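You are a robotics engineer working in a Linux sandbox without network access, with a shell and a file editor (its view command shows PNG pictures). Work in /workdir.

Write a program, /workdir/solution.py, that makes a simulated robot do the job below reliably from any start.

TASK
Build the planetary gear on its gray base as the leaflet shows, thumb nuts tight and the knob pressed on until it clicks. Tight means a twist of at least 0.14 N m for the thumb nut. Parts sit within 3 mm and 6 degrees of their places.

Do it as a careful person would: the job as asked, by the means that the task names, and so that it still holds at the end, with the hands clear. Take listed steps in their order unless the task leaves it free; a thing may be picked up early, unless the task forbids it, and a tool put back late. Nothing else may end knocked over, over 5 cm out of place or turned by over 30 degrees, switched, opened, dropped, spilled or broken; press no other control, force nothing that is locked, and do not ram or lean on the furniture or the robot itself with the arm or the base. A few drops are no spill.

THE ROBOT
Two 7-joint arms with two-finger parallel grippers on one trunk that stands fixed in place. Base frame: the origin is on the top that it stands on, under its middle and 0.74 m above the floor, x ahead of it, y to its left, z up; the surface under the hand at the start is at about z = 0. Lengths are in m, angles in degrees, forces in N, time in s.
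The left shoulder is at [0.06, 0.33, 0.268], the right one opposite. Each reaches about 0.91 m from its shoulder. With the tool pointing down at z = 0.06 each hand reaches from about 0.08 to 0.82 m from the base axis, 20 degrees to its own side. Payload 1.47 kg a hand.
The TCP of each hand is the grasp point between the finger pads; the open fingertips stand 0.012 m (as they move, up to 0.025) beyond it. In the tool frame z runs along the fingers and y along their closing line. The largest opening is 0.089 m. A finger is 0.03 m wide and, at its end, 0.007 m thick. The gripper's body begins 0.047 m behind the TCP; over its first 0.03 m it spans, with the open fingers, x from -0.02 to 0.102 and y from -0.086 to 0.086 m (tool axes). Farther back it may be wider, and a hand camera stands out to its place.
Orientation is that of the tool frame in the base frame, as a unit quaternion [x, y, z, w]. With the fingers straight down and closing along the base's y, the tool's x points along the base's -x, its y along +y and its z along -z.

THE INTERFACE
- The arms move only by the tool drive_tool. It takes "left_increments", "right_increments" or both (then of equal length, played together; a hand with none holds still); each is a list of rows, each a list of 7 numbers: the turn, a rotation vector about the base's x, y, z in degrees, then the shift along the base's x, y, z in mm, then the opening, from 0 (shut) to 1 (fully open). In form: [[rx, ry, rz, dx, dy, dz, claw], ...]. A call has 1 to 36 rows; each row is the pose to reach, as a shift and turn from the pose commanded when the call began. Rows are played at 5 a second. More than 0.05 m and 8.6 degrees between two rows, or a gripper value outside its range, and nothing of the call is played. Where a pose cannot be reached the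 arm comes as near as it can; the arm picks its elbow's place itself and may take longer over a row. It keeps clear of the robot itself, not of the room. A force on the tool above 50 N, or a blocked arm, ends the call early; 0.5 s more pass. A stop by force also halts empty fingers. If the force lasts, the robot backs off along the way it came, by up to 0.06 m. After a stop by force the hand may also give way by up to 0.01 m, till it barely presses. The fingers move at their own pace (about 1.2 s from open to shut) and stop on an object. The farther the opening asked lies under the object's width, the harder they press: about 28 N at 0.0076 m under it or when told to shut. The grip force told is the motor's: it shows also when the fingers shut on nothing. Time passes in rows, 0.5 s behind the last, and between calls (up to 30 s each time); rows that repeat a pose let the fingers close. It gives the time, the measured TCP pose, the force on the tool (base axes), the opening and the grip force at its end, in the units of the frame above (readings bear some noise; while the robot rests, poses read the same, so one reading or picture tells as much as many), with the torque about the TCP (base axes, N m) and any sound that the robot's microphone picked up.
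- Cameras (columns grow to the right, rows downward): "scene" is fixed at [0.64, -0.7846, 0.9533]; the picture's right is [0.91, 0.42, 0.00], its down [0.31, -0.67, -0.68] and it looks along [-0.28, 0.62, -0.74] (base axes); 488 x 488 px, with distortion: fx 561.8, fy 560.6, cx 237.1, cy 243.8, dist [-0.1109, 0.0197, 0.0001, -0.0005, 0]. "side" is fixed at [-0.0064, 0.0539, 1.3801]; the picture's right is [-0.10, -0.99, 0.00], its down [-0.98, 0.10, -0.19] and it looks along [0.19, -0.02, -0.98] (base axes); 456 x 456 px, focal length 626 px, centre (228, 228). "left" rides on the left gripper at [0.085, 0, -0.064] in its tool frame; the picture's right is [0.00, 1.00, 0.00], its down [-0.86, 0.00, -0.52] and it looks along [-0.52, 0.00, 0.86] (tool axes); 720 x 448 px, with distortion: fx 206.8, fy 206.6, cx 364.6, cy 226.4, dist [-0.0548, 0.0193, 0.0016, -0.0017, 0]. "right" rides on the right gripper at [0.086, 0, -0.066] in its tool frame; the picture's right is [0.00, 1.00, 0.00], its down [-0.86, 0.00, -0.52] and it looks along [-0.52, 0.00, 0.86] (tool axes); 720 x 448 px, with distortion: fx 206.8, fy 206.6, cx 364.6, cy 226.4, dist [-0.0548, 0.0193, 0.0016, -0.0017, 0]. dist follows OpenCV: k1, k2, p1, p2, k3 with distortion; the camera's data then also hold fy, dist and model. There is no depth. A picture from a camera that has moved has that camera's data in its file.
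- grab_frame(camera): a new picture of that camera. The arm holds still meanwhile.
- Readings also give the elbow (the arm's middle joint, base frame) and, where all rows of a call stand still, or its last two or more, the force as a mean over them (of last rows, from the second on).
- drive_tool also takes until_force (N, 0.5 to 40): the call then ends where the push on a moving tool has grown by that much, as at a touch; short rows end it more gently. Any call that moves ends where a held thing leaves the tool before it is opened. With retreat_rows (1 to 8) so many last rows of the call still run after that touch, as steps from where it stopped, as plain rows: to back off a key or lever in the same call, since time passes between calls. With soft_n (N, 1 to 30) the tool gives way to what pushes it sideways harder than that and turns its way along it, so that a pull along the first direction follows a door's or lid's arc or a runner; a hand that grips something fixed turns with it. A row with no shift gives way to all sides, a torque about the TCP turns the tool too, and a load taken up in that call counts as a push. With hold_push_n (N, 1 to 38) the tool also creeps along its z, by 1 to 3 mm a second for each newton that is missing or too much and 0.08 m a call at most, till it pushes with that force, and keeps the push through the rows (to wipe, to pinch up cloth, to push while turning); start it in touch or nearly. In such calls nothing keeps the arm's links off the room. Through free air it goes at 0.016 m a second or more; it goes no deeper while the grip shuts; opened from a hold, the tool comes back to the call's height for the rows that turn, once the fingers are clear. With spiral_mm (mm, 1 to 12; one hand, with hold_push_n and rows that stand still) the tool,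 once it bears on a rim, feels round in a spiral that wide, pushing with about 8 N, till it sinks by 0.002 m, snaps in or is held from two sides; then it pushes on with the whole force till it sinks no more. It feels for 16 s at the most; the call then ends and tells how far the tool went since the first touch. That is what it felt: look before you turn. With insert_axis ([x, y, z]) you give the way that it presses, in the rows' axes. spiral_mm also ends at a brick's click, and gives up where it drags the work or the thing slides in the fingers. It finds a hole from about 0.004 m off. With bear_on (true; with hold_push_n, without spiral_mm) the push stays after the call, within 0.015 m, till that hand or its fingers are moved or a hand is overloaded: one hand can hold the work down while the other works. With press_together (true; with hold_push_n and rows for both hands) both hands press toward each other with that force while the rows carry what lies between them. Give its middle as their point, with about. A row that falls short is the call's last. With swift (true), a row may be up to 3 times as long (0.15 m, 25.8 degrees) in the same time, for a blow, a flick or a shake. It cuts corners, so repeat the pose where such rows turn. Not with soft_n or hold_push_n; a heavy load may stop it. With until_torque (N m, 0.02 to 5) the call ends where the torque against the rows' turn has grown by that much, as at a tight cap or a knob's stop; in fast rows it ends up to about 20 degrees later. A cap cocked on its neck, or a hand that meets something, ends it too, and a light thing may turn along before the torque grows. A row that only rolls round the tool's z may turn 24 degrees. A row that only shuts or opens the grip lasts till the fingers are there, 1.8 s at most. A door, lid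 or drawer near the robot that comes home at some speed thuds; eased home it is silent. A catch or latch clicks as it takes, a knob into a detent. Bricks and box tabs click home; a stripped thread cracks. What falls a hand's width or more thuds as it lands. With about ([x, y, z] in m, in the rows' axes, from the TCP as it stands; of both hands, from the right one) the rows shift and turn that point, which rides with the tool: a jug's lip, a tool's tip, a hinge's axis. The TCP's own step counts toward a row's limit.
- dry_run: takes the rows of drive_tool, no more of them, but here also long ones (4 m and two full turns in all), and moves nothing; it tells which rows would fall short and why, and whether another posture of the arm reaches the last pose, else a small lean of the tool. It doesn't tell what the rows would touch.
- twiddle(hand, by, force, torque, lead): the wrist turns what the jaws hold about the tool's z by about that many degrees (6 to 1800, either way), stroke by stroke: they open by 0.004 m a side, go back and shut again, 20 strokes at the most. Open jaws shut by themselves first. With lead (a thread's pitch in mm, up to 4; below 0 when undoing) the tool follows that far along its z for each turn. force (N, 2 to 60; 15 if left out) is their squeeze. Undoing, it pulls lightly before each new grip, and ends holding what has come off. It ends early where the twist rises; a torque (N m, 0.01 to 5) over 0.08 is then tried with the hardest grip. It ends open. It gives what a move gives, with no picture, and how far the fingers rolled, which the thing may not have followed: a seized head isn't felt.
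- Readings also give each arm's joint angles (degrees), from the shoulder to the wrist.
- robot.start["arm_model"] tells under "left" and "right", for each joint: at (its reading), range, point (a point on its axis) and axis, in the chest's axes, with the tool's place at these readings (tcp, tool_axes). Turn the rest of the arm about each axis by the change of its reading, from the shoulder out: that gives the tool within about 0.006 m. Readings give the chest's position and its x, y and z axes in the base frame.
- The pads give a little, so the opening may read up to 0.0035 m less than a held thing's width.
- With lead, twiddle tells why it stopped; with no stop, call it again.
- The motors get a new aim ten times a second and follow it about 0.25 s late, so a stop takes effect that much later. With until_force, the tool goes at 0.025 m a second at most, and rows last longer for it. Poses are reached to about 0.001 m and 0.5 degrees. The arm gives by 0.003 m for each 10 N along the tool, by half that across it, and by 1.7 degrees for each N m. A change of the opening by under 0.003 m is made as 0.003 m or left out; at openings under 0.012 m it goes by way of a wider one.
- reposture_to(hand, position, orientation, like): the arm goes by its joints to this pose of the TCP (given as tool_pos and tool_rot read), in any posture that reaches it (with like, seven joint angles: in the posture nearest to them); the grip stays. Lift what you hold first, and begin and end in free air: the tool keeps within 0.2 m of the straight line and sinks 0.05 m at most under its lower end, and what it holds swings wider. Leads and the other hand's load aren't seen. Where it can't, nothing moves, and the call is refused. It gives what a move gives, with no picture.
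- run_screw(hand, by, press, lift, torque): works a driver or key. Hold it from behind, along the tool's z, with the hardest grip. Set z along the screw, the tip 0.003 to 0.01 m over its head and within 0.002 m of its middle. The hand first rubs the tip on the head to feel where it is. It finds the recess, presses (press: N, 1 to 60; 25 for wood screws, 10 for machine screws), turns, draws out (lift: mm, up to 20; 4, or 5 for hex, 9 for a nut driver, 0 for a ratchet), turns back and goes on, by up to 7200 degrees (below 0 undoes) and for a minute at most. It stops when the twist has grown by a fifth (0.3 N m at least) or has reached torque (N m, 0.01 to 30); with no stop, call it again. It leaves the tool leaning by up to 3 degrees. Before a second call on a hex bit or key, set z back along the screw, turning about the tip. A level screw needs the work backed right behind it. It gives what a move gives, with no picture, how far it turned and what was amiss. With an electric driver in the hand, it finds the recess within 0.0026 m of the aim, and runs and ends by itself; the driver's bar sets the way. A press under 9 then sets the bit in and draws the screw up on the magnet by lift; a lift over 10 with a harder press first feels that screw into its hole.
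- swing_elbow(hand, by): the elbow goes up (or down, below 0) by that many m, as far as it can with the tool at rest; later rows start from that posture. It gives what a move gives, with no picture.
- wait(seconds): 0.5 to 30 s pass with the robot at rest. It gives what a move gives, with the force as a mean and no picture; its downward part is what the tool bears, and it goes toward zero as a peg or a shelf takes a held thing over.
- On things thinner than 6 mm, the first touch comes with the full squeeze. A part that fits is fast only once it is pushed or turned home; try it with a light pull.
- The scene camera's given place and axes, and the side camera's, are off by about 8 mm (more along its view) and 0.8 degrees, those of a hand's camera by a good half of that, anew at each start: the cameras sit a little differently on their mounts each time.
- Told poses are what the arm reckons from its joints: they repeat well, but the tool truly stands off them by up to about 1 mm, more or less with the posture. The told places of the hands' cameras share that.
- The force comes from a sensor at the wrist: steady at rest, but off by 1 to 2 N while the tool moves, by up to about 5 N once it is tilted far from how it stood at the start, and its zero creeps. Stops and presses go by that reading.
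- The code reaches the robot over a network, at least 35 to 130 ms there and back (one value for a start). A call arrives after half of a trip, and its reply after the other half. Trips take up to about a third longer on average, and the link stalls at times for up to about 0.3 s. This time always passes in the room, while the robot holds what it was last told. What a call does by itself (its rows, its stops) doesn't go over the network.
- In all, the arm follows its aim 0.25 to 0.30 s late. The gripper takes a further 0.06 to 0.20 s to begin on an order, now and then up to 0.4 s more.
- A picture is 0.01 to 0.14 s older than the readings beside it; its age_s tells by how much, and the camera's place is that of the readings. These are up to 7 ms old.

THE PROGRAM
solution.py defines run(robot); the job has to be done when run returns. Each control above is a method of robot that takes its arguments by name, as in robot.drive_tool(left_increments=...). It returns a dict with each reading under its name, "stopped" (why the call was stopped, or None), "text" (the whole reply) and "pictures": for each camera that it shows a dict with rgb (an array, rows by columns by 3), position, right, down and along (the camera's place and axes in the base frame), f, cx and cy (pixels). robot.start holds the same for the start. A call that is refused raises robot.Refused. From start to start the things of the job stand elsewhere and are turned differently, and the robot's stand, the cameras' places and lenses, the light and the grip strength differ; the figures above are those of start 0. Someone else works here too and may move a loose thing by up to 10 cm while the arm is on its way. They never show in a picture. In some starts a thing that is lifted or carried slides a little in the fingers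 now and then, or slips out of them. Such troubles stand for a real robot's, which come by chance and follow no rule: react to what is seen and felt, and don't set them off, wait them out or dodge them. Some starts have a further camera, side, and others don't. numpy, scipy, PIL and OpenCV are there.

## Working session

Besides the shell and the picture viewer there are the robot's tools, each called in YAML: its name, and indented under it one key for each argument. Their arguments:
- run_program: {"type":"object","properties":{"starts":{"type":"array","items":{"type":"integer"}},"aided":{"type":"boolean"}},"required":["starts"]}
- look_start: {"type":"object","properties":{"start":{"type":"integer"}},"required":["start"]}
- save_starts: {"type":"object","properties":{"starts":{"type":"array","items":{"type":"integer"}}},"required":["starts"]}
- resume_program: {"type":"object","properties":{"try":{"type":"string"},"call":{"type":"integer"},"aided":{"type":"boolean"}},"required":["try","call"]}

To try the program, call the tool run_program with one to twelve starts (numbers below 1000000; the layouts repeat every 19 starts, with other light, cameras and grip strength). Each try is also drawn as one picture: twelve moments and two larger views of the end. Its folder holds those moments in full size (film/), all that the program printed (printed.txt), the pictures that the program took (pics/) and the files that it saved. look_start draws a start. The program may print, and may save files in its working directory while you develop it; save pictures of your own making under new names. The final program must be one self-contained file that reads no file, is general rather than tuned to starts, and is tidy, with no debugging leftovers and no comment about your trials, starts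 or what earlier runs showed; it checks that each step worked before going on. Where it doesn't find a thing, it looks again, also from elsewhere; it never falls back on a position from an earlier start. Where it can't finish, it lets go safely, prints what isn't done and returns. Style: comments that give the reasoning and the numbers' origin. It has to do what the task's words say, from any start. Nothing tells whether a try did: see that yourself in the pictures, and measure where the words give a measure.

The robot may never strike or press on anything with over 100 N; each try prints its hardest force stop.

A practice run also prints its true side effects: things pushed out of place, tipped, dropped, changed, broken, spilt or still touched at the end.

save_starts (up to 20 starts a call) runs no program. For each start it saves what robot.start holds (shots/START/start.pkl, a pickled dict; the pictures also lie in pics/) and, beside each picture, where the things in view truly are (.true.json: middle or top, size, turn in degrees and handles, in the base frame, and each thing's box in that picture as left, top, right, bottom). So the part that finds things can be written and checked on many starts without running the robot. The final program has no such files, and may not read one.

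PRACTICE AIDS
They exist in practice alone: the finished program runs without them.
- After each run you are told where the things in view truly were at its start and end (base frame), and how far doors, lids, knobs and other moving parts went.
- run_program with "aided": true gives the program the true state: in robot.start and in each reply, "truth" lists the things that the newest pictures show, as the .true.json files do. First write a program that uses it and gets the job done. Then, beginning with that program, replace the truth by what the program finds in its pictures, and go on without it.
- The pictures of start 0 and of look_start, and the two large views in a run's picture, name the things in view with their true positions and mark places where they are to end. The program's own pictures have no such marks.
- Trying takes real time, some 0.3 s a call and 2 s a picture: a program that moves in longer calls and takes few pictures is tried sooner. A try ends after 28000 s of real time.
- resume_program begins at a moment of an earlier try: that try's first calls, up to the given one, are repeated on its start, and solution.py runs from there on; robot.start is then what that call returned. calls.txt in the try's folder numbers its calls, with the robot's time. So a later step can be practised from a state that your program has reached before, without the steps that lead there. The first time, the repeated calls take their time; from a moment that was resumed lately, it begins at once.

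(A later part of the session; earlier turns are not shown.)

run_program:
  starts: [20,22,24,25,26,27,30,37]
  aided: true

```text
start 20: the program ran to its end; ended at 119 s after 70 calls; force stops 0; side effects: none; picture: runs/023_start20/film.png
truly, at the start (base frame, m): ball bearing middle [0.169, -0.196, 0.006], turned -162.0 degrees; planet pin middle [0.444, -0.038, 0.029], turned -97.0 degrees; flanged bushing middle [0.601, -0.182, 0.01], turned -174.0 degrees; planet gear middle [0.168, 0.082, 0.01], turned -143.0 degrees; tall spacer middle [0.449, 0.093, 0.013], turned -167.0 degrees; planet pin middle [0.439, -0.078, 0.029], turned -97.0 degrees; flanged bushing middle [0.511, -0.26, 0.01], turned 134.0 degrees; planet gear middle [0.222, -0.079, 0.01], turned -172.0 degrees; tall spacer middle [0.303, -0.152, 0.013], turned -143.0 degrees; planet pin middle [0.434, -0.117, 0.029], turned -97.0 degrees; flanged bushing middle [0.53, -0.155, 0.01], turned 12.0 degrees; planet gear middle [0.254, -0.21, 0.01], turned -80.0 degrees; tall spacer middle [0.436, 0.058, 0.013], turned -38.0 degrees; sun gear middle [0.341, -0.249, 0.032], turned -133.0 degrees; ring gear middle [0.226, 0.355, 0.009], turned 109.0 degrees; carrier plate middle [0.407, 0.433, 0.009], turned 66.0 degrees
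truly, at the end (base frame, m): ball bearing middle [0.169, -0.196, 0.006], turned -162.0 degrees; planet pin middle [0.444, -0.038, 0.029], turned -97.0 degrees; flanged bushing middle [0.601, -0.182, 0.01], turned -174.0 degrees; planet gear middle [0.168, 0.082, 0.01], turned -143.0 degrees; tall spacer middle [0.449, 0.093, 0.013], turned -167.0 degrees; planet pin middle [0.439, -0.078, 0.029], turned -97.0 degrees; flanged bushing middle [0.511, -0.26, 0.01], turned 134.0 degrees; planet gear middle [0.222, -0.079, 0.01], turned -172.0 degrees; tall spacer middle [0.303, -0.152, 0.013], turned -143.0 degrees; planet pin middle [0.434, -0.117, 0.029], turned -97.0 degrees; flanged bushing middle [0.53, -0.155, 0.01], turned 12.0 degrees; planet gear middle [0.254, -0.21, 0.01], turned -80.0 degrees; tall spacer middle [0.436, 0.058, 0.013], turned -38.0 degrees; sun gear middle [0.341, -0.249, 0.032], turned -133.0 degrees; ring gear middle [0.226, 0.355, 0.009], turned 109.0 degrees; carrier plate middle [0.407, 0.433, 0.009], turned 66.0 degrees

start 22: the program ran to its end; ended at 117 s after 70 calls; force stops 0; side effects: none; picture: runs/023_start22/film.png
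truly, at the start (base frame, m): ball bearing middle [0.511, 0.026, 0.006], turned -115.0 degrees; planet pin middle [0.397, 0.053, 0.029], turned -73.0 degrees; flanged bushing middle [0.235, -0.137, 0.01], turned 167.0 degrees; planet gear middle [0.549, -0.17, 0.01], turned -149.0 degrees; tall spacer middle [0.171, -0.14, 0.013], turned -105.0 degrees; planet pin middle [0.409, 0.015, 0.029], turned -73.0 degrees; flanged bushing middle [0.145, 0.12, 0.01], turned 46.0 degrees; planet gear middle [0.099, 0.026, 0.01], turned 120.0 degrees; tall spacer middle [0.415, -0.133, 0.013], turned 17.0 degrees; planet pin middle [0.42, -0.024, 0.029], turned -73.0 degrees; flanged bushing middle [0.49, -0.038, 0.01], turned 77.0 degrees; planet gear middle [0.437, 0.168, 0.01], turned 179.0 degrees; tall spacer middle [0.528, 0.109, 0.013], turned -106.0 degrees; sun gear middle [0.331, -0.205, 0.032], turned 43.0 degrees; ring gear middle [0.279, 0.449, 0.009], turned 121.0 degrees; carrier plate middle [0.444, 0.388, 0.009], turned 174.0 degrees
truly, at the end (base frame, m): ball bearing middle [0.511, 0.026, 0.006], turned -115.0 degrees; planet pin middle [0.397, 0.053, 0.029], turned -73.0 degrees; flanged bushing middle [0.235, -0.137, 0.01], turned 167.0 degrees; planet gear middle [0.549, -0.17, 0.01], turned -149.0 degrees; tall spacer middle [0.171, -0.14, 0.013], turned -105.0 degrees; planet pin middle [0.409, 0.015, 0.029], turned -73.0 degrees; flanged bushing middle [0.145, 0.12, 0.01], turned 46.0 degrees; planet gear middle [0.099, 0.026, 0.01], turned 120.0 degrees; tall spacer middle [0.415, -0.133, 0.013], turned 17.0 degrees; planet pin middle [0.42, -0.024, 0.029], turned -73.0 degrees; flanged bushing middle [0.49, -0.038, 0.01], turned 77.0 degrees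; planet gear middle [0.437, 0.168, 0.01], turned 179.0 degrees; tall spacer middle [0.528, 0.109, 0.013], turned -106.0 degrees; sun gear middle [0.331, -0.205, 0.032], turned 43.0 degrees; ring gear middle [0.279, 0.449, 0.009], turned 121.0 degrees; carrier plate middle [0.444, 0.388, 0.009], turned 174.0 degrees

start 24: the program ran to its end; ended at 108 s after 70 calls; force stops 0; side effects: none; picture: runs/023_start24/film.png
truly, at the start (base frame, m): ball bearing middle [0.064, 0.073, 0.006], turned -24.0 degrees; planet pin middle [0.379, 0.111, 0.029], turned -90.0 degrees; flanged bushing middle [0.321, 0.078, 0.01], turned 19.0 degrees; planet gear middle [0.262, 0.142, 0.01], turned 41.0 degrees; tall spacer middle [0.505, 0.335, 0.013], turned -178.0 degrees; planet pin middle [0.379, 0.071, 0.029], turned -90.0 degrees; flanged bushing middle [0.421, -0.118, 0.01], turned 167.0 degrees; planet gear middle [0.286, -0.099, 0.01], turned -35.0 degrees; tall spacer middle [0.111, 0.135, 0.013], turned -108.0 degrees; planet pin middle [0.379, 0.031, 0.029], turned -90.0 degrees; flanged bushing middle [0.278, 0.019, 0.01], turned -56.0 degrees; planet gear middle [0.46, 0.009, 0.01], turned -155.0 degrees; tall spacer middle [0.494, -0.097, 0.013], turned 135.0 degrees; sun gear middle [0.496, 0.262, 0.032], turned 91.0 degrees; ring gear middle [0.215, 0.519, 0.009], turned 77.0 degrees; carrier plate middle [0.394, 0.472, 0.009], turned -143.0 degrees
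truly, at the end (base frame, m): ball bearing middle [0.064, 0.073, 0.006], turned -24.0 degrees; planet pin middle [0.379, 0.111, 0.029], turned -90.0 degrees; flanged bushing middle [0.321, 0.078, 0.01], turned 19.0 degrees; planet gear middle [0.262, 0.142, 0.01], turned 41.0 degrees; tall spacer middle [0.505, 0.335, 0.013], turned -178.0 degrees; planet pin middle [0.379, 0.071, 0.029], turned -90.0 degrees; flanged bushing middle [0.421, -0.118, 0.01], turned 167.0 degrees; planet gear middle [0.286, -0.099, 0.01], turned -35.0 degrees; tall spacer middle [0.111, 0.135, 0.013], turned -108.0 degrees; planet pin middle [0.379, 0.031, 0.029], turned -90.0 degrees; flanged bushing middle [0.278, 0.019, 0.01], turned -56.0 degrees; planet gear middle [0.46, 0.009, 0.01], turned -155.0 degrees; tall spacer middle [0.494, -0.097, 0.013], turned 135.0 degrees; sun gear middle [0.496, 0.262, 0.032], turned 91.0 degrees; ring gear middle [0.215, 0.519, 0.009], turned 77.0 degrees; carrier plate middle [0.394, 0.472, 0.009], turned -143.0 degrees

start 25: the program ran to its end; ended at 149 s after 76 calls; force stops 0; side effects: none; picture: runs/023_start25/film.png
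truly, at the start (base frame, m): ball bearing middle [0.166, -0.012, 0.006], turned -12.0 degrees; planet pin middle [0.388, -0.1, 0.029], turned -89.0 degrees; flanged bushing middle [0.184, -0.194, 0.01], turned -141.0 degrees; planet gear middle [0.355, -0.366, 0.01], turned -10.0 degrees; tall spacer middle [0.459, -0.06, 0.013], turned 114.0 degrees; planet pin middle [0.389, -0.14, 0.029], turned -89.0 degrees; flanged bushing middle [0.516, -0.098, 0.01], turned -174.0 degrees; planet gear middle [0.163, -0.084, 0.01], turned -8.0 degrees; tall spacer middle [0.325, -0.116, 0.013], turned 112.0 degrees; planet pin middle [0.39, -0.18, 0.029], turned -89.0 degrees; flanged bushing middle [0.211, 0.119, 0.01], turned -154.0 degrees; planet gear middle [0.417, -0.368, 0.01], turned 6.0 degrees; tall spacer middle [0.473, -0.162, 0.013], turned -134.0 degrees; sun gear middle [0.161, -0.285, 0.032], turned -23.0 degrees; ring gear middle [0.236, 0.268, 0.009], turned 102.0 degrees; carrier plate middle [0.408, 0.311, 0.009], turned -141.0 degrees
truly, at the end (base frame, m): ball bearing middle [0.166, -0.012, 0.006], turned -12.0 degrees; planet pin middle [0.388, -0.1, 0.029], turned -89.0 degrees; flanged bushing middle [0.184, -0.194, 0.01], turned -141.0 degrees; planet gear middle [0.355, -0.366, 0.01], turned -10.0 degrees; tall spacer middle [0.459, -0.06, 0.013], turned 114.0 degrees; planet pin middle [0.389, -0.14, 0.029], turned -89.0 degrees; flanged bushing middle [0.516, -0.098, 0.01], turned -174.0 degrees; planet gear middle [0.163, -0.084, 0.01], turned -8.0 degrees; tall spacer middle [0.325, -0.116, 0.013], turned 112.0 degrees; planet pin middle [0.39, -0.18, 0.029], turned -89.0 degrees; flanged bushing middle [0.211, 0.119, 0.01], turned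 -154.0 degrees; planet gear middle [0.417, -0.368, 0.01], turned 6.0 degrees; tall spacer middle [0.473, -0.162, 0.013], turned -134.0 degrees; sun gear middle [0.161, -0.285, 0.032], turned -23.0 degrees; ring gear middle [0.236, 0.268, 0.009], turned 102.0 degrees; carrier plate middle [0.408, 0.311, 0.009], turned -141.0 degrees

start 26: the program ran to its end; ended at 120 s after 69 calls; force stops 0; side effects: none; picture: runs/023_start26/film.png
truly, at the start (base frame, m): ball bearing middle [0.58, -0.167, 0.006], turned -31.0 degrees; planet pin middle [0.452, 0.034, 0.029], turned -110.0 degrees; flanged bushing middle [0.14, 0.182, 0.01], turned -12.0 degrees; planet gear middle [0.159, 0.096, 0.01], turned 145.0 degrees; tall spacer middle [0.139, -0.016, 0.013], turned -69.0 degrees; planet pin middle [0.438, -0.004, 0.029], turned -110.0 degrees; flanged bushing middle [0.484, 0.314, 0.01], turned -107.0 degrees; planet gear middle [0.25, -0.05, 0.01], turned 120.0 degrees; tall spacer middle [0.413, -0.233, 0.013], turned 175.0 degrees; planet pin middle [0.424, -0.041, 0.029], turned -110.0 degrees; flanged bushing middle [0.509, 0.114, 0.01], turned -43.0 degrees; planet gear middle [0.247, 0.038, 0.01], turned -48.0 degrees; tall spacer middle [0.431, -0.183, 0.013], turned -176.0 degrees; sun gear middle [0.287, -0.167, 0.032], turned -80.0 degrees; ring gear middle [0.238, 0.384, 0.009], turned -13.0 degrees; carrier plate middle [0.484, 0.415, 0.009], turned 31.0 degrees
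truly, at the end (base frame, m): ball bearing middle [0.58, -0.167, 0.006], turned -31.0 degrees; planet pin middle [0.452, 0.034, 0.029], turned -110.0 degrees; flanged bushing middle [0.14, 0.182, 0.01], turned -12.0 degrees; planet gear middle [0.159, 0.096, 0.01], turned 145.0 degrees; tall spacer middle [0.139, -0.016, 0.013], turned -69.0 degrees; planet pin middle [0.438, -0.004, 0.029], turned -110.0 degrees; flanged bushing middle [0.484, 0.314, 0.01], turned -107.0 degrees; planet gear middle [0.25, -0.05, 0.01], turned 120.0 degrees; tall spacer middle [0.413, -0.233, 0.013], turned 175.0 degrees; planet pin middle [0.424, -0.041, 0.029], turned -110.0 degrees; flanged bushing middle [0.509, 0.114, 0.01], turned -43.0 degrees; planet gear middle [0.247, 0.038, 0.01], turned -48.0 degrees; tall spacer middle [0.431, -0.183, 0.013], turned -176.0 degrees; sun gear middle [0.299, -0.163, 0.013], turned -70.0 degrees; ring gear middle [0.238, 0.384, 0.009], turned -13.0 degrees; carrier plate middle [0.484, 0.415, 0.009], turned 31.0 degrees

start 27: the program ran to its end; ended at 129 s after 70 calls; force stops 0; side effects: none; picture: runs/023_start27/film.png
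truly, at the start (base frame, m): ball bearing middle [0.535, -0.263, 0.006], turned -120.0 degrees; planet pin middle [0.326, -0.082, 0.029], turned -79.0 degrees; flanged bushing middle [0.068, -0.119, 0.01], turned 24.0 degrees; planet gear middle [0.183, 0.183, 0.01], turned -71.0 degrees; tall spacer middle [0.141, -0.207, 0.013], turned -14.0 degrees; planet pin middle [0.334, -0.121, 0.029], turned -79.0 degrees; flanged bushing middle [0.507, -0.022, 0.01], turned -45.0 degrees; planet gear middle [0.398, -0.282, 0.01], turned 131.0 degrees; tall spacer middle [0.174, -0.274, 0.013], turned 23.0 degrees; planet pin middle [0.341, -0.16, 0.029], turned -79.0 degrees; flanged bushing middle [0.095, -0.04, 0.01], turned -11.0 degrees; planet gear middle [0.085, 0.074, 0.01], turned 121.0 degrees; tall spacer middle [0.456, 0.097, 0.013], turned -81.0 degrees; sun gear middle [0.233, -0.186, 0.032], turned -1.0 degrees; ring gear middle [0.266, 0.377, 0.009], turned -126.0 degrees; carrier plate middle [0.463, 0.388, 0.009], turned -154.0 degrees
truly, at the end (base frame, m): ball bearing middle [0.535, -0.263, 0.006], turned -120.0 degrees; planet pin middle [0.326, -0.082, 0.029], turned -79.0 degrees; flanged bushing middle [0.068, -0.119, 0.01], turned 24.0 degrees; planet gear middle [0.183, 0.183, 0.01], turned -71.0 degrees; tall spacer middle [0.141, -0.207, 0.013], turned -14.0 degrees; planet pin middle [0.334, -0.121, 0.029], turned -79.0 degrees; flanged bushing middle [0.507, -0.022, 0.01], turned -45.0 degrees; planet gear middle [0.398, -0.282, 0.01], turned 131.0 degrees; tall spacer middle [0.174, -0.274, 0.013], turned 23.0 degrees; planet pin middle [0.341, -0.16, 0.029], turned -79.0 degrees; flanged bushing middle [0.095, -0.04, 0.01], turned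 -11.0 degrees; planet gear middle [0.085, 0.074, 0.01], turned 121.0 degrees; tall spacer middle [0.456, 0.097, 0.013], turned -81.0 degrees; sun gear middle [0.233, -0.186, 0.032], turned -1.0 degrees; ring gear middle [0.266, 0.377, 0.009], turned -126.0 degrees; carrier plate middle [0.463, 0.388, 0.009], turned -154.0 degrees

start 30: the program ran to its end; ended at 124 s after 75 calls; force stops 0; side effects: none; picture: runs/023_start30/film.png
truly, at the start (base frame, m): ball bearing middle [0.521, -0.15, 0.006], turned 134.0 degrees; planet pin middle [0.393, 0.02, 0.029], turned -86.0 degrees; flanged bushing middle [0.53, -0.004, 0.01], turned 89.0 degrees; planet gear middle [0.305, -0.081, 0.01], turned 88.0 degrees; tall spacer middle [0.324, 0.032, 0.013], turned -160.0 degrees; planet pin middle [0.396, -0.02, 0.029], turned -86.0 degrees; flanged bushing middle [0.542, 0.152, 0.01], turned 11.0 degrees; planet gear middle [0.468, -0.054, 0.01], turned -71.0 degrees; tall spacer middle [0.306, -0.168, 0.013], turned 69.0 degrees; planet pin middle [0.399, -0.06, 0.029], turned -86.0 degrees; flanged bushing middle [0.111, -0.087, 0.01], turned 7.0 degrees; planet gear middle [0.178, 0.125, 0.01], turned 149.0 degrees; tall spacer middle [0.174, -0.155, 0.013], turned 127.0 degrees; sun gear middle [0.218, -0.037, 0.032], turned -172.0 degrees; ring gear middle [0.184, 0.464, 0.009], turned -96.0 degrees; carrier plate middle [0.378, 0.466, 0.009], turned -104.0 degrees
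truly, at the end (base frame, m): ball bearing middle [0.521, -0.15, 0.006], turned 134.0 degrees; planet pin middle [0.393, 0.02, 0.029], turned -86.0 degrees; flanged bushing middle [0.53, -0.004, 0.01], turned 89.0 degrees; planet gear middle [0.305, -0.081, 0.01], turned 88.0 degrees; tall spacer middle [0.324, 0.032, 0.013], turned -160.0 degrees; planet pin middle [0.396, -0.02, 0.029], turned -86.0 degrees; flanged bushing middle [0.542, 0.152, 0.01], turned 11.0 degrees; planet gear middle [0.468, -0.054, 0.01], turned -71.0 degrees; tall spacer middle [0.306, -0.168, 0.013], turned 69.0 degrees; planet pin middle [0.399, -0.06, 0.029], turned -86.0 degrees; flanged bushing middle [0.111, -0.087, 0.01], turned 7.0 degrees; planet gear middle [0.178, 0.125, 0.01], turned 149.0 degrees; tall spacer middle [0.174, -0.155, 0.013], turned 127.0 degrees; sun gear middle [0.218, -0.037, 0.032], turned -172.0 degrees; ring gear middle [0.184, 0.464, 0.009], turned -96.0 degrees; carrier plate middle [0.378, 0.466, 0.009], turned -104.0 degrees

start 37: the program ran to its end; ended at 128 s after 70 calls; force stops 0; side effects: none; picture: runs/023_start37/film.png
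truly, at the start (base frame, m): ball bearing middle [0.287, 0.06, 0.006], turned 103.0 degrees; planet pin middle [0.378, 0.014, 0.029], turned -102.0 degrees; flanged bushing middle [0.247, -0.207, 0.01], turned 9.0 degrees; planet gear middle [0.391, -0.189, 0.01], turned -139.0 degrees; tall spacer middle [0.433, 0.217, 0.013], turned 3.0 degrees; planet pin middle [0.37, -0.025, 0.029], turned -102.0 degrees; flanged bushing middle [0.37, 0.3, 0.01], turned 72.0 degrees; planet gear middle [0.494, -0.096, 0.01], turned -157.0 degrees; tall spacer middle [0.433, -0.127, 0.013], turned 0.0 degrees; planet pin middle [0.361, -0.064, 0.029], turned -102.0 degrees; flanged bushing middle [0.464, -0.021, 0.01], turned 132.0 degrees; planet gear middle [0.516, 0.093, 0.01], turned 161.0 degrees; tall spacer middle [0.178, 0.105, 0.013], turned 159.0 degrees; sun gear middle [0.121, -0.005, 0.032], turned 99.0 degrees; ring gear middle [0.196, 0.426, 0.009], turned 91.0 degrees; carrier plate middle [0.409, 0.475, 0.009], turned 51.0 degrees
truly, at the end (base frame, m): ball bearing middle [0.287, 0.06, 0.006], turned 103.0 degrees; planet pin middle [0.378, 0.014, 0.029], turned -102.0 degrees; flanged bushing middle [0.247, -0.207, 0.01], turned 9.0 degrees; planet gear middle [0.391, -0.189, 0.01], turned -139.0 degrees; tall spacer middle [0.433, 0.217, 0.013], turned 3.0 degrees; planet pin middle [0.37, -0.025, 0.029], turned -102.0 degrees; flanged bushing middle [0.37, 0.3, 0.01], turned 72.0 degrees; planet gear middle [0.494, -0.096, 0.01], turned -157.0 degrees; tall spacer middle [0.433, -0.127, 0.013], turned 0.0 degrees; planet pin middle [0.361, -0.064, 0.029], turned -102.0 degrees; flanged bushing middle [0.464, -0.021, 0.01], turned 132.0 degrees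; planet gear middle [0.516, 0.093, 0.01], turned 161.0 degrees; tall spacer middle [0.178, 0.105, 0.013], turned 159.0 degrees; sun gear middle [0.121, -0.005, 0.032], turned 99.0 degrees; ring gear middle [0.196, 0.426, 0.009], turned 91.0 degrees; carrier plate middle [0.409, 0.475, 0.009], turned 51.0 degrees
```

```bash
cd /workdir; for D in $(ls -d runs/023*); do echo $D; grep -E "REFUSED|STOP|cal|base|lean" $D/log.txt | cut -c1-200; tail -1 $D/calls.txt; done
```

```text
runs/023_start20
base (np.float64(0.3061), np.float64(0.0865), 0)
cal True [0.7 6.1 -4.5 0.5 -3.3 14.4] [0.31463004 0.08005266 0.43601128]
cal True [1.2 5.0 2.3 6.0 7.1 9.5] [0.31463001 0.0813943  0.59087351]
   REFUSED reposture_to it found no way there; nothing moved left [220.0 -238.6 200.0]
   REFUSED reposture_to it found no way there; nothing moved left [220.0 -238.6 200.0]
   REFUSED reposture_to it found no way there; nothing moved left [220.0 -238.6 200.0]
67 118.9 s grab_frame
runs/023_start22
base (np.float64(0.321), np.float64(0.18180000000000002), 0)
cal True [-0.2 -1.2 0.8 8.3 -0.2 6.3] [0.31610792 0.18045255 0.12721389]
cal True [-0.5 -0.2 -10.0 0.3 -1.2 8.7] [0.31577653 0.17983825 0.22279715]
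70 116.6 s grab_frame
runs/023_start24
base (np.float64(0.30920000000000003), np.float64(0.2854), 0)
cal True [4.1 0.4 4.0 -2.2 -0.5 -10.1] [ 0.3147832   0.28066494 -0.00997446]
cal True [-3.0 1.7 4.1 6.7 2.1 4.4] [0.31521445 0.28042831 0.01967416]
70 107.5 s grab_frame
runs/023_start25
base (np.float64(0.3125), np.float64(0.03549999999999999), 0)
cal True [0.9 -0.5 -2.2 6.6 -4.4 0.9] [0.31459022 0.03036664 0.15503557]
cal True [-1.3 1.2 -5.0 8.2 -2.0 8.8] [0.31674825 0.03024217 0.30863248]
76 149.0 s grab_frame
runs/023_start26
base (np.float64(0.31781314169523217), np.float64(0.15723335517457368), -3)
cal True [1.3 2.3 -4.3 -0.1 -15.8 7.5] [0.3145664  0.17906498 0.34987465]
cal True [0.4 2.5 -2.2 4.3 6.6 -1.4] [ 0.31395031  0.18030931 -0.0780081 ]
69 120.2 s grab_frame
runs/023_start27
base (np.float64(0.3084), np.float64(0.0685), 0)
cal True [2.1 4.5 0.5 -0.7 -7.2 4.8] [0.31392993 0.08016278 0.30604491]
cal True [3.2 -0.4 -8.7 2.7 3.2 4.6] [0.31491552 0.0808018  0.08050272]
   REFUSED reposture_to it found no way there; nothing moved left [220.0 -239.2 200.0]
   REFUSED reposture_to it found no way there; nothing moved left [220.0 -239.2 200.0]
   REFUSED reposture_to it found no way there; nothing moved left [220.0 -239.2 200.0]
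67 129.1 s grab_frame
runs/023_start30
base (np.float64(0.3121625603542199), np.float64(0.18884823916919372), 3)
cal True [-1.6 -2.3 5.9 14.4 -7.0 -1.9] [0.31533805 0.1800365  0.12477904]
cal True [-3.0 2.1 -1.1 -0.9 5.3 6.8] [0.31394969 0.17973292 0.39844763]
75 123.7 s grab_frame
runs/023_start37
base (np.float64(0.31470923846096177), np.float64(0.18000123857649708), -3)
cal True [-5.1 2.6 -2.5 -1.5 1.9 -1.6] [ 0.31497202  0.1796587  -0.07406503]
cal True [2.1 1.9 6.6 8.9 -4.4 5.5] [0.31378839 0.18010157 0.04124634]
70 127.5 s grab_frame
```

```bash
cd /workdir; ls; ls src runs tmp; cat src/a_head.py src/b_arm.py
```

```text
__pycache__
cam.py
dev.py
devtail.py
fitbase0.py
kin0.py
lib0.py
log.txt
mk.sh
mont.py
pics
runs
shots
show.sh
solution.py
src
start0
tmp
topview.py
runs:
002_start0
003_start0
004_start0
005_start0
006_start0
007_start0
008_start0
009_start0
010_start0
011_start0
012_start0
013_start0
014_start0
015_start0
016_start0
017_start0
018_start0
019_start0
020_start0
021_start0
022_start2
022_start4
022_start6
022_start9
023_start20
023_start22
023_start24
023_start25
023_start26
023_start27
023_start30
023_start37

src:
a_head.py
b_arm.py
c_view.py
d_base.py
g_cell.py

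tmp:
a.png
b.png
cal_left.npy
cal_right.npy
collect.py
lay.py
lay2.py
scene0.png
scene12.png
scene18.png
scene6.png
side0.png
side12.png
side18.png
side6.png
t1.py
t2.py
t3.py
"""Builds the planetary gear of the leaflet on its gray base.

Only the two hand cameras are used. Each is first calibrated on the base, whose outline and holes
are known. Every part is then looked at from straight above, taken from the top, looked at again
in the fingers, set in by feel and checked in a picture before the next one is fetched.

Lengths are in m and angles in degrees unless a name or a comment says otherwise.
"""
import math

import cv2
import numpy as np
from scipy.ndimage import gaussian_filter1d
from scipy.optimize import least_squares
from scipy.spatial.transform import Rotation

MM = 0.001


class Stuck(Exception):
    """The job can't be carried on; the text says why."""


def polar(radius, angle):
    a = np.radians(angle)
    return np.stack([radius * np.cos(a), radius * np.sin(a)], -1)


def bearing_of(v):
    return math.degrees(math.atan2(v[1], v[0]))


def wrap(angle, period=360.0):
    return (angle + period / 2) % period - period / 2


def at(xy, z):
    xy = np.asarray(xy, float)[..., :2]
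    return np.concatenate([xy, np.broadcast_to(z, xy.shape[:-1])[..., None]], -1)


def unit(v):
    return v / np.maximum(np.linalg.norm(v, axis=-1, keepdims=True), 1e-12)


def spin(angle):
    return Rotation.from_euler("z", angle, degrees=True)


# ---------------------------------------------------------------------------------------------
# The arms
# ---------------------------------------------------------------------------------------------

FULL_GAP = 89 * MM
TIP = 25 * MM           # the fingertips stand this far beyond the TCP at openings under 40 mm
CAMERA_OUT, CAMERA_UP = 85 * MM, 65 * MM
TRAVEL_Z = 0.14         # TCP height of an empty hand: its tips clear the finished gear by 29 mm


class Setback(Exception):
    """One attempt has failed; another may work."""


class Dropped(Setback):
    """The held part has left the fingers."""


def tool(yaw, lean=0.0):
    """Fingers down. At yaw 0 the camera is on the -x side; a lean above 0 raises the camera."""
    return Rotation.from_euler("ZY", [yaw, 180 + lean], degrees=True)


def hand_balls(gap):
    """The hand as balls (x, y, z, radius) in the tool frame, sized from the robot's description."""
    balls = [(85, 0, -66, 22), (50, 0, -85, 20), (0, 0, -87, 40), (-50, 0, -135, 35),
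             (0, 0, -165, 50), (0, 0, -235, 55)]
    for s in (-1, 1):
        y = gap / MM / 2
        balls += [(x, s * (y + 3.5), 21.5, 3.5) for x in (-11.5, 0, 11.5)]      # pad
        balls += [(x, s * (y + 10.5), 13.5, 3.5) for x in (-5, 5)]              # its backing
        balls += [(0, s * (y + 16), -18, 12), (0, s * 52, -45, 15), (0, s * 45, -87, 40)]
    return np.array(balls) * MM


class Arm:
    """One arm with its hand and camera."""

    def __init__(self, robot, side):
        self.robot, self.side, self.reply = robot, side, robot.start
        self.sign = 1 if side == "left" else -1
        model = robot.start["arm_model"][side]
        self.shoulder = np.array(robot.start["chest position"]) + model["point"][1]
        self.shoulder[:2] = (np.array(robot.start["chest position"]) + model["point"][0])[:2]
        self.limits = np.array(model["range"])
        self.aim, self.aim_rot, self.aim_gap = self.pos, self.rot, FULL_GAP
        self.mount = np.zeros(6)
        self.base = None        # (x, y, yaw) of the base as this arm reckons it
        self.wall = math.inf    # y of the wall on the left
        self.parked = False

    def read(self, name):
        return np.array(self.reply[f"{self.side}_{name}"], float)

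    @property
    def pos(self):
        return self.read("tool_pos")

    @property
    def rot(self):
        return Rotation.from_quat(self.read("tool_rot"))

    @property
    def gap(self):
        return float(self.read("finger_gap"))

    @property
    def yaw(self):
        return bearing_of(self.aim_rot.apply([0, 1, 0])) - 90

    def bearing(self, xy):
        return bearing_of(np.asarray(xy)[:2] - self.shoulder[:2])

    def distance(self, xy):
        return float(np.linalg.norm(np.asarray(xy)[:2] - self.shoulder[:2]))

    def within_reach(self, pos, least=0.215):
        """The nearest place, on the same line from the shoulder, where the hand can point down."""
        b = self.bearing(pos)
        for distance in np.arange(np.clip(self.distance(pos), least, 0.68), 0.69, 0.01):
            pos = at(self.shoulder[:2] + polar(distance, b), pos[2])
            if self.posture(pos, tool(b + 180)) is not None:
                break
        return pos

    def posture(self, pos, rot):
        """Joint angles with the elbow straight above the arm's line, or None if there are none.

        Left to itself the arm lets its elbow drift outward, toward the wall; in this posture it
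        takes the least room. The link sizes are those of the arm's model.
        """
        upper, upper_bend = math.hypot(0.293, 0.0525), math.atan2(0.0525, 0.293)
        fore, fore_bend = math.hypot(0.3425, 0.0775), math.atan2(0.0775, 0.3425)
        flange = pos - rot.apply([0, 0, 0.247]) - self.shoulder
        wrist = flange - at(polar(0.076, bearing_of(flange)), 0.0)
        for _ in range(30):     # the wrist's 76 mm offset turns with the forearm, hence the loop
            span = np.linalg.norm(wrist)
            if not 0.1 < span < upper + fore - 0.008:
                return None
            slant = math.acos(wrist[2] / span)
            j2 = slant - math.acos((upper ** 2 + span ** 2 - fore ** 2) / (2 * upper * span)) - upper_bend
            pitch = slant + math.acos((fore ** 2 + span ** 2 - upper ** 2) / (2 * fore * span)) + fore_bend
            j1 = math.atan2(wrist[1], wrist[0])
            j5, j6, j7 = (Rotation.from_euler("ZY", [j1, pitch]).inv() * rot).as_euler("ZYZ")
            miss = flange + rot.apply(at(polar(0.076, -math.degrees(j7)), 0.0)) - wrist
            if np.linalg.norm(miss) < MM:
                joints = np.degrees([j1, j2, 0, pitch - j2, j5, j6, j7])
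                joints[::2] *= -self.sign
                joints[6] = wrap(joints[6] - 180)
                free = (joints > self.limits[:, 0] + 2) & (joints < self.limits[:, 1] - 2)
                # Near the shoulder the elbow leans back, and its housing stands 0.11 m to the side.
                elbow = self.shoulder[1] + upper * math.sin(j2 + upper_bend) * math.sin(j1)
                bulge = 0.11 * math.cos(j1) + 0.055 * abs(math.sin(j1))
                return joints if free.all() and elbow + bulge < self.wall else None
            wrist = wrist + 0.6 * miss
        return None

    def finish(self, reply):
        """Takes a reply. After a stop the next rows count from where the hand stands."""
        self.reply, self.parked = reply, False
        if reply["stopped"]:
            self.aim, self.aim_rot = self.pos, self.rot
            if "left the tool" in reply["stopped"]:
                raise Dropped("it slipped out of the fingers")
        return reply["stopped"]

    def drive(self, pos=None, rot=None, gap=None, step=0.03, rest=1, **options):
        """A straight move in rows of the given step. Gives the reason of a stop, or None."""
        pos = self.aim if pos is None else np.asarray(pos, float)
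        rot = self.aim_rot if rot is None else rot
        self.aim_gap = self.aim_gap if gap is None else min(gap, FULL_GAP)
        shift, turn = pos - self.aim, (rot * self.aim_rot.inv()).as_rotvec(degrees=True)
        n = min(36 - rest, math.ceil(max(np.linalg.norm(shift) / step, np.linalg.norm(turn) / 8, 1)))
        rows = [[*map(float, turn * k / n), *map(float, shift * k / n / MM), self.aim_gap / FULL_GAP]
                for k in [*range(1, n + 1)] + [n] * rest]
        reply = self.robot.drive_tool(**{f"{self.side}_increments": rows}, **options)
        self.aim, self.aim_rot = pos, rot
        return self.finish(reply)

    def rise(self, z, step=0.03):
        if self.aim[2] < z:
            self.drive(at(self.aim, z), step=step, rest=0)

    def travel(self, pos, rot):
        """A move by the joints through free air. Gives whether the hand got there."""
        joints = self.posture(pos, rot)
        if joints is None:
            return False
        try:
            reply = self.robot.reposture_to(hand=self.side, position=[*map(float, pos)],
                                            orientation=[*map(float, rot.as_quat())], like=[*map(float, joints)])
        except self.robot.Refused:
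            return False
        self.aim, self.aim_rot = np.asarray(pos, float), rot
        if self.finish(reply):
            raise Setback(reply["stopped"])
        return np.linalg.norm(self.pos - pos) < 5 * MM

    def view(self):
        return View(self.robot.grab_frame(camera=self.side)["pictures"][self.side], self.mount)
```

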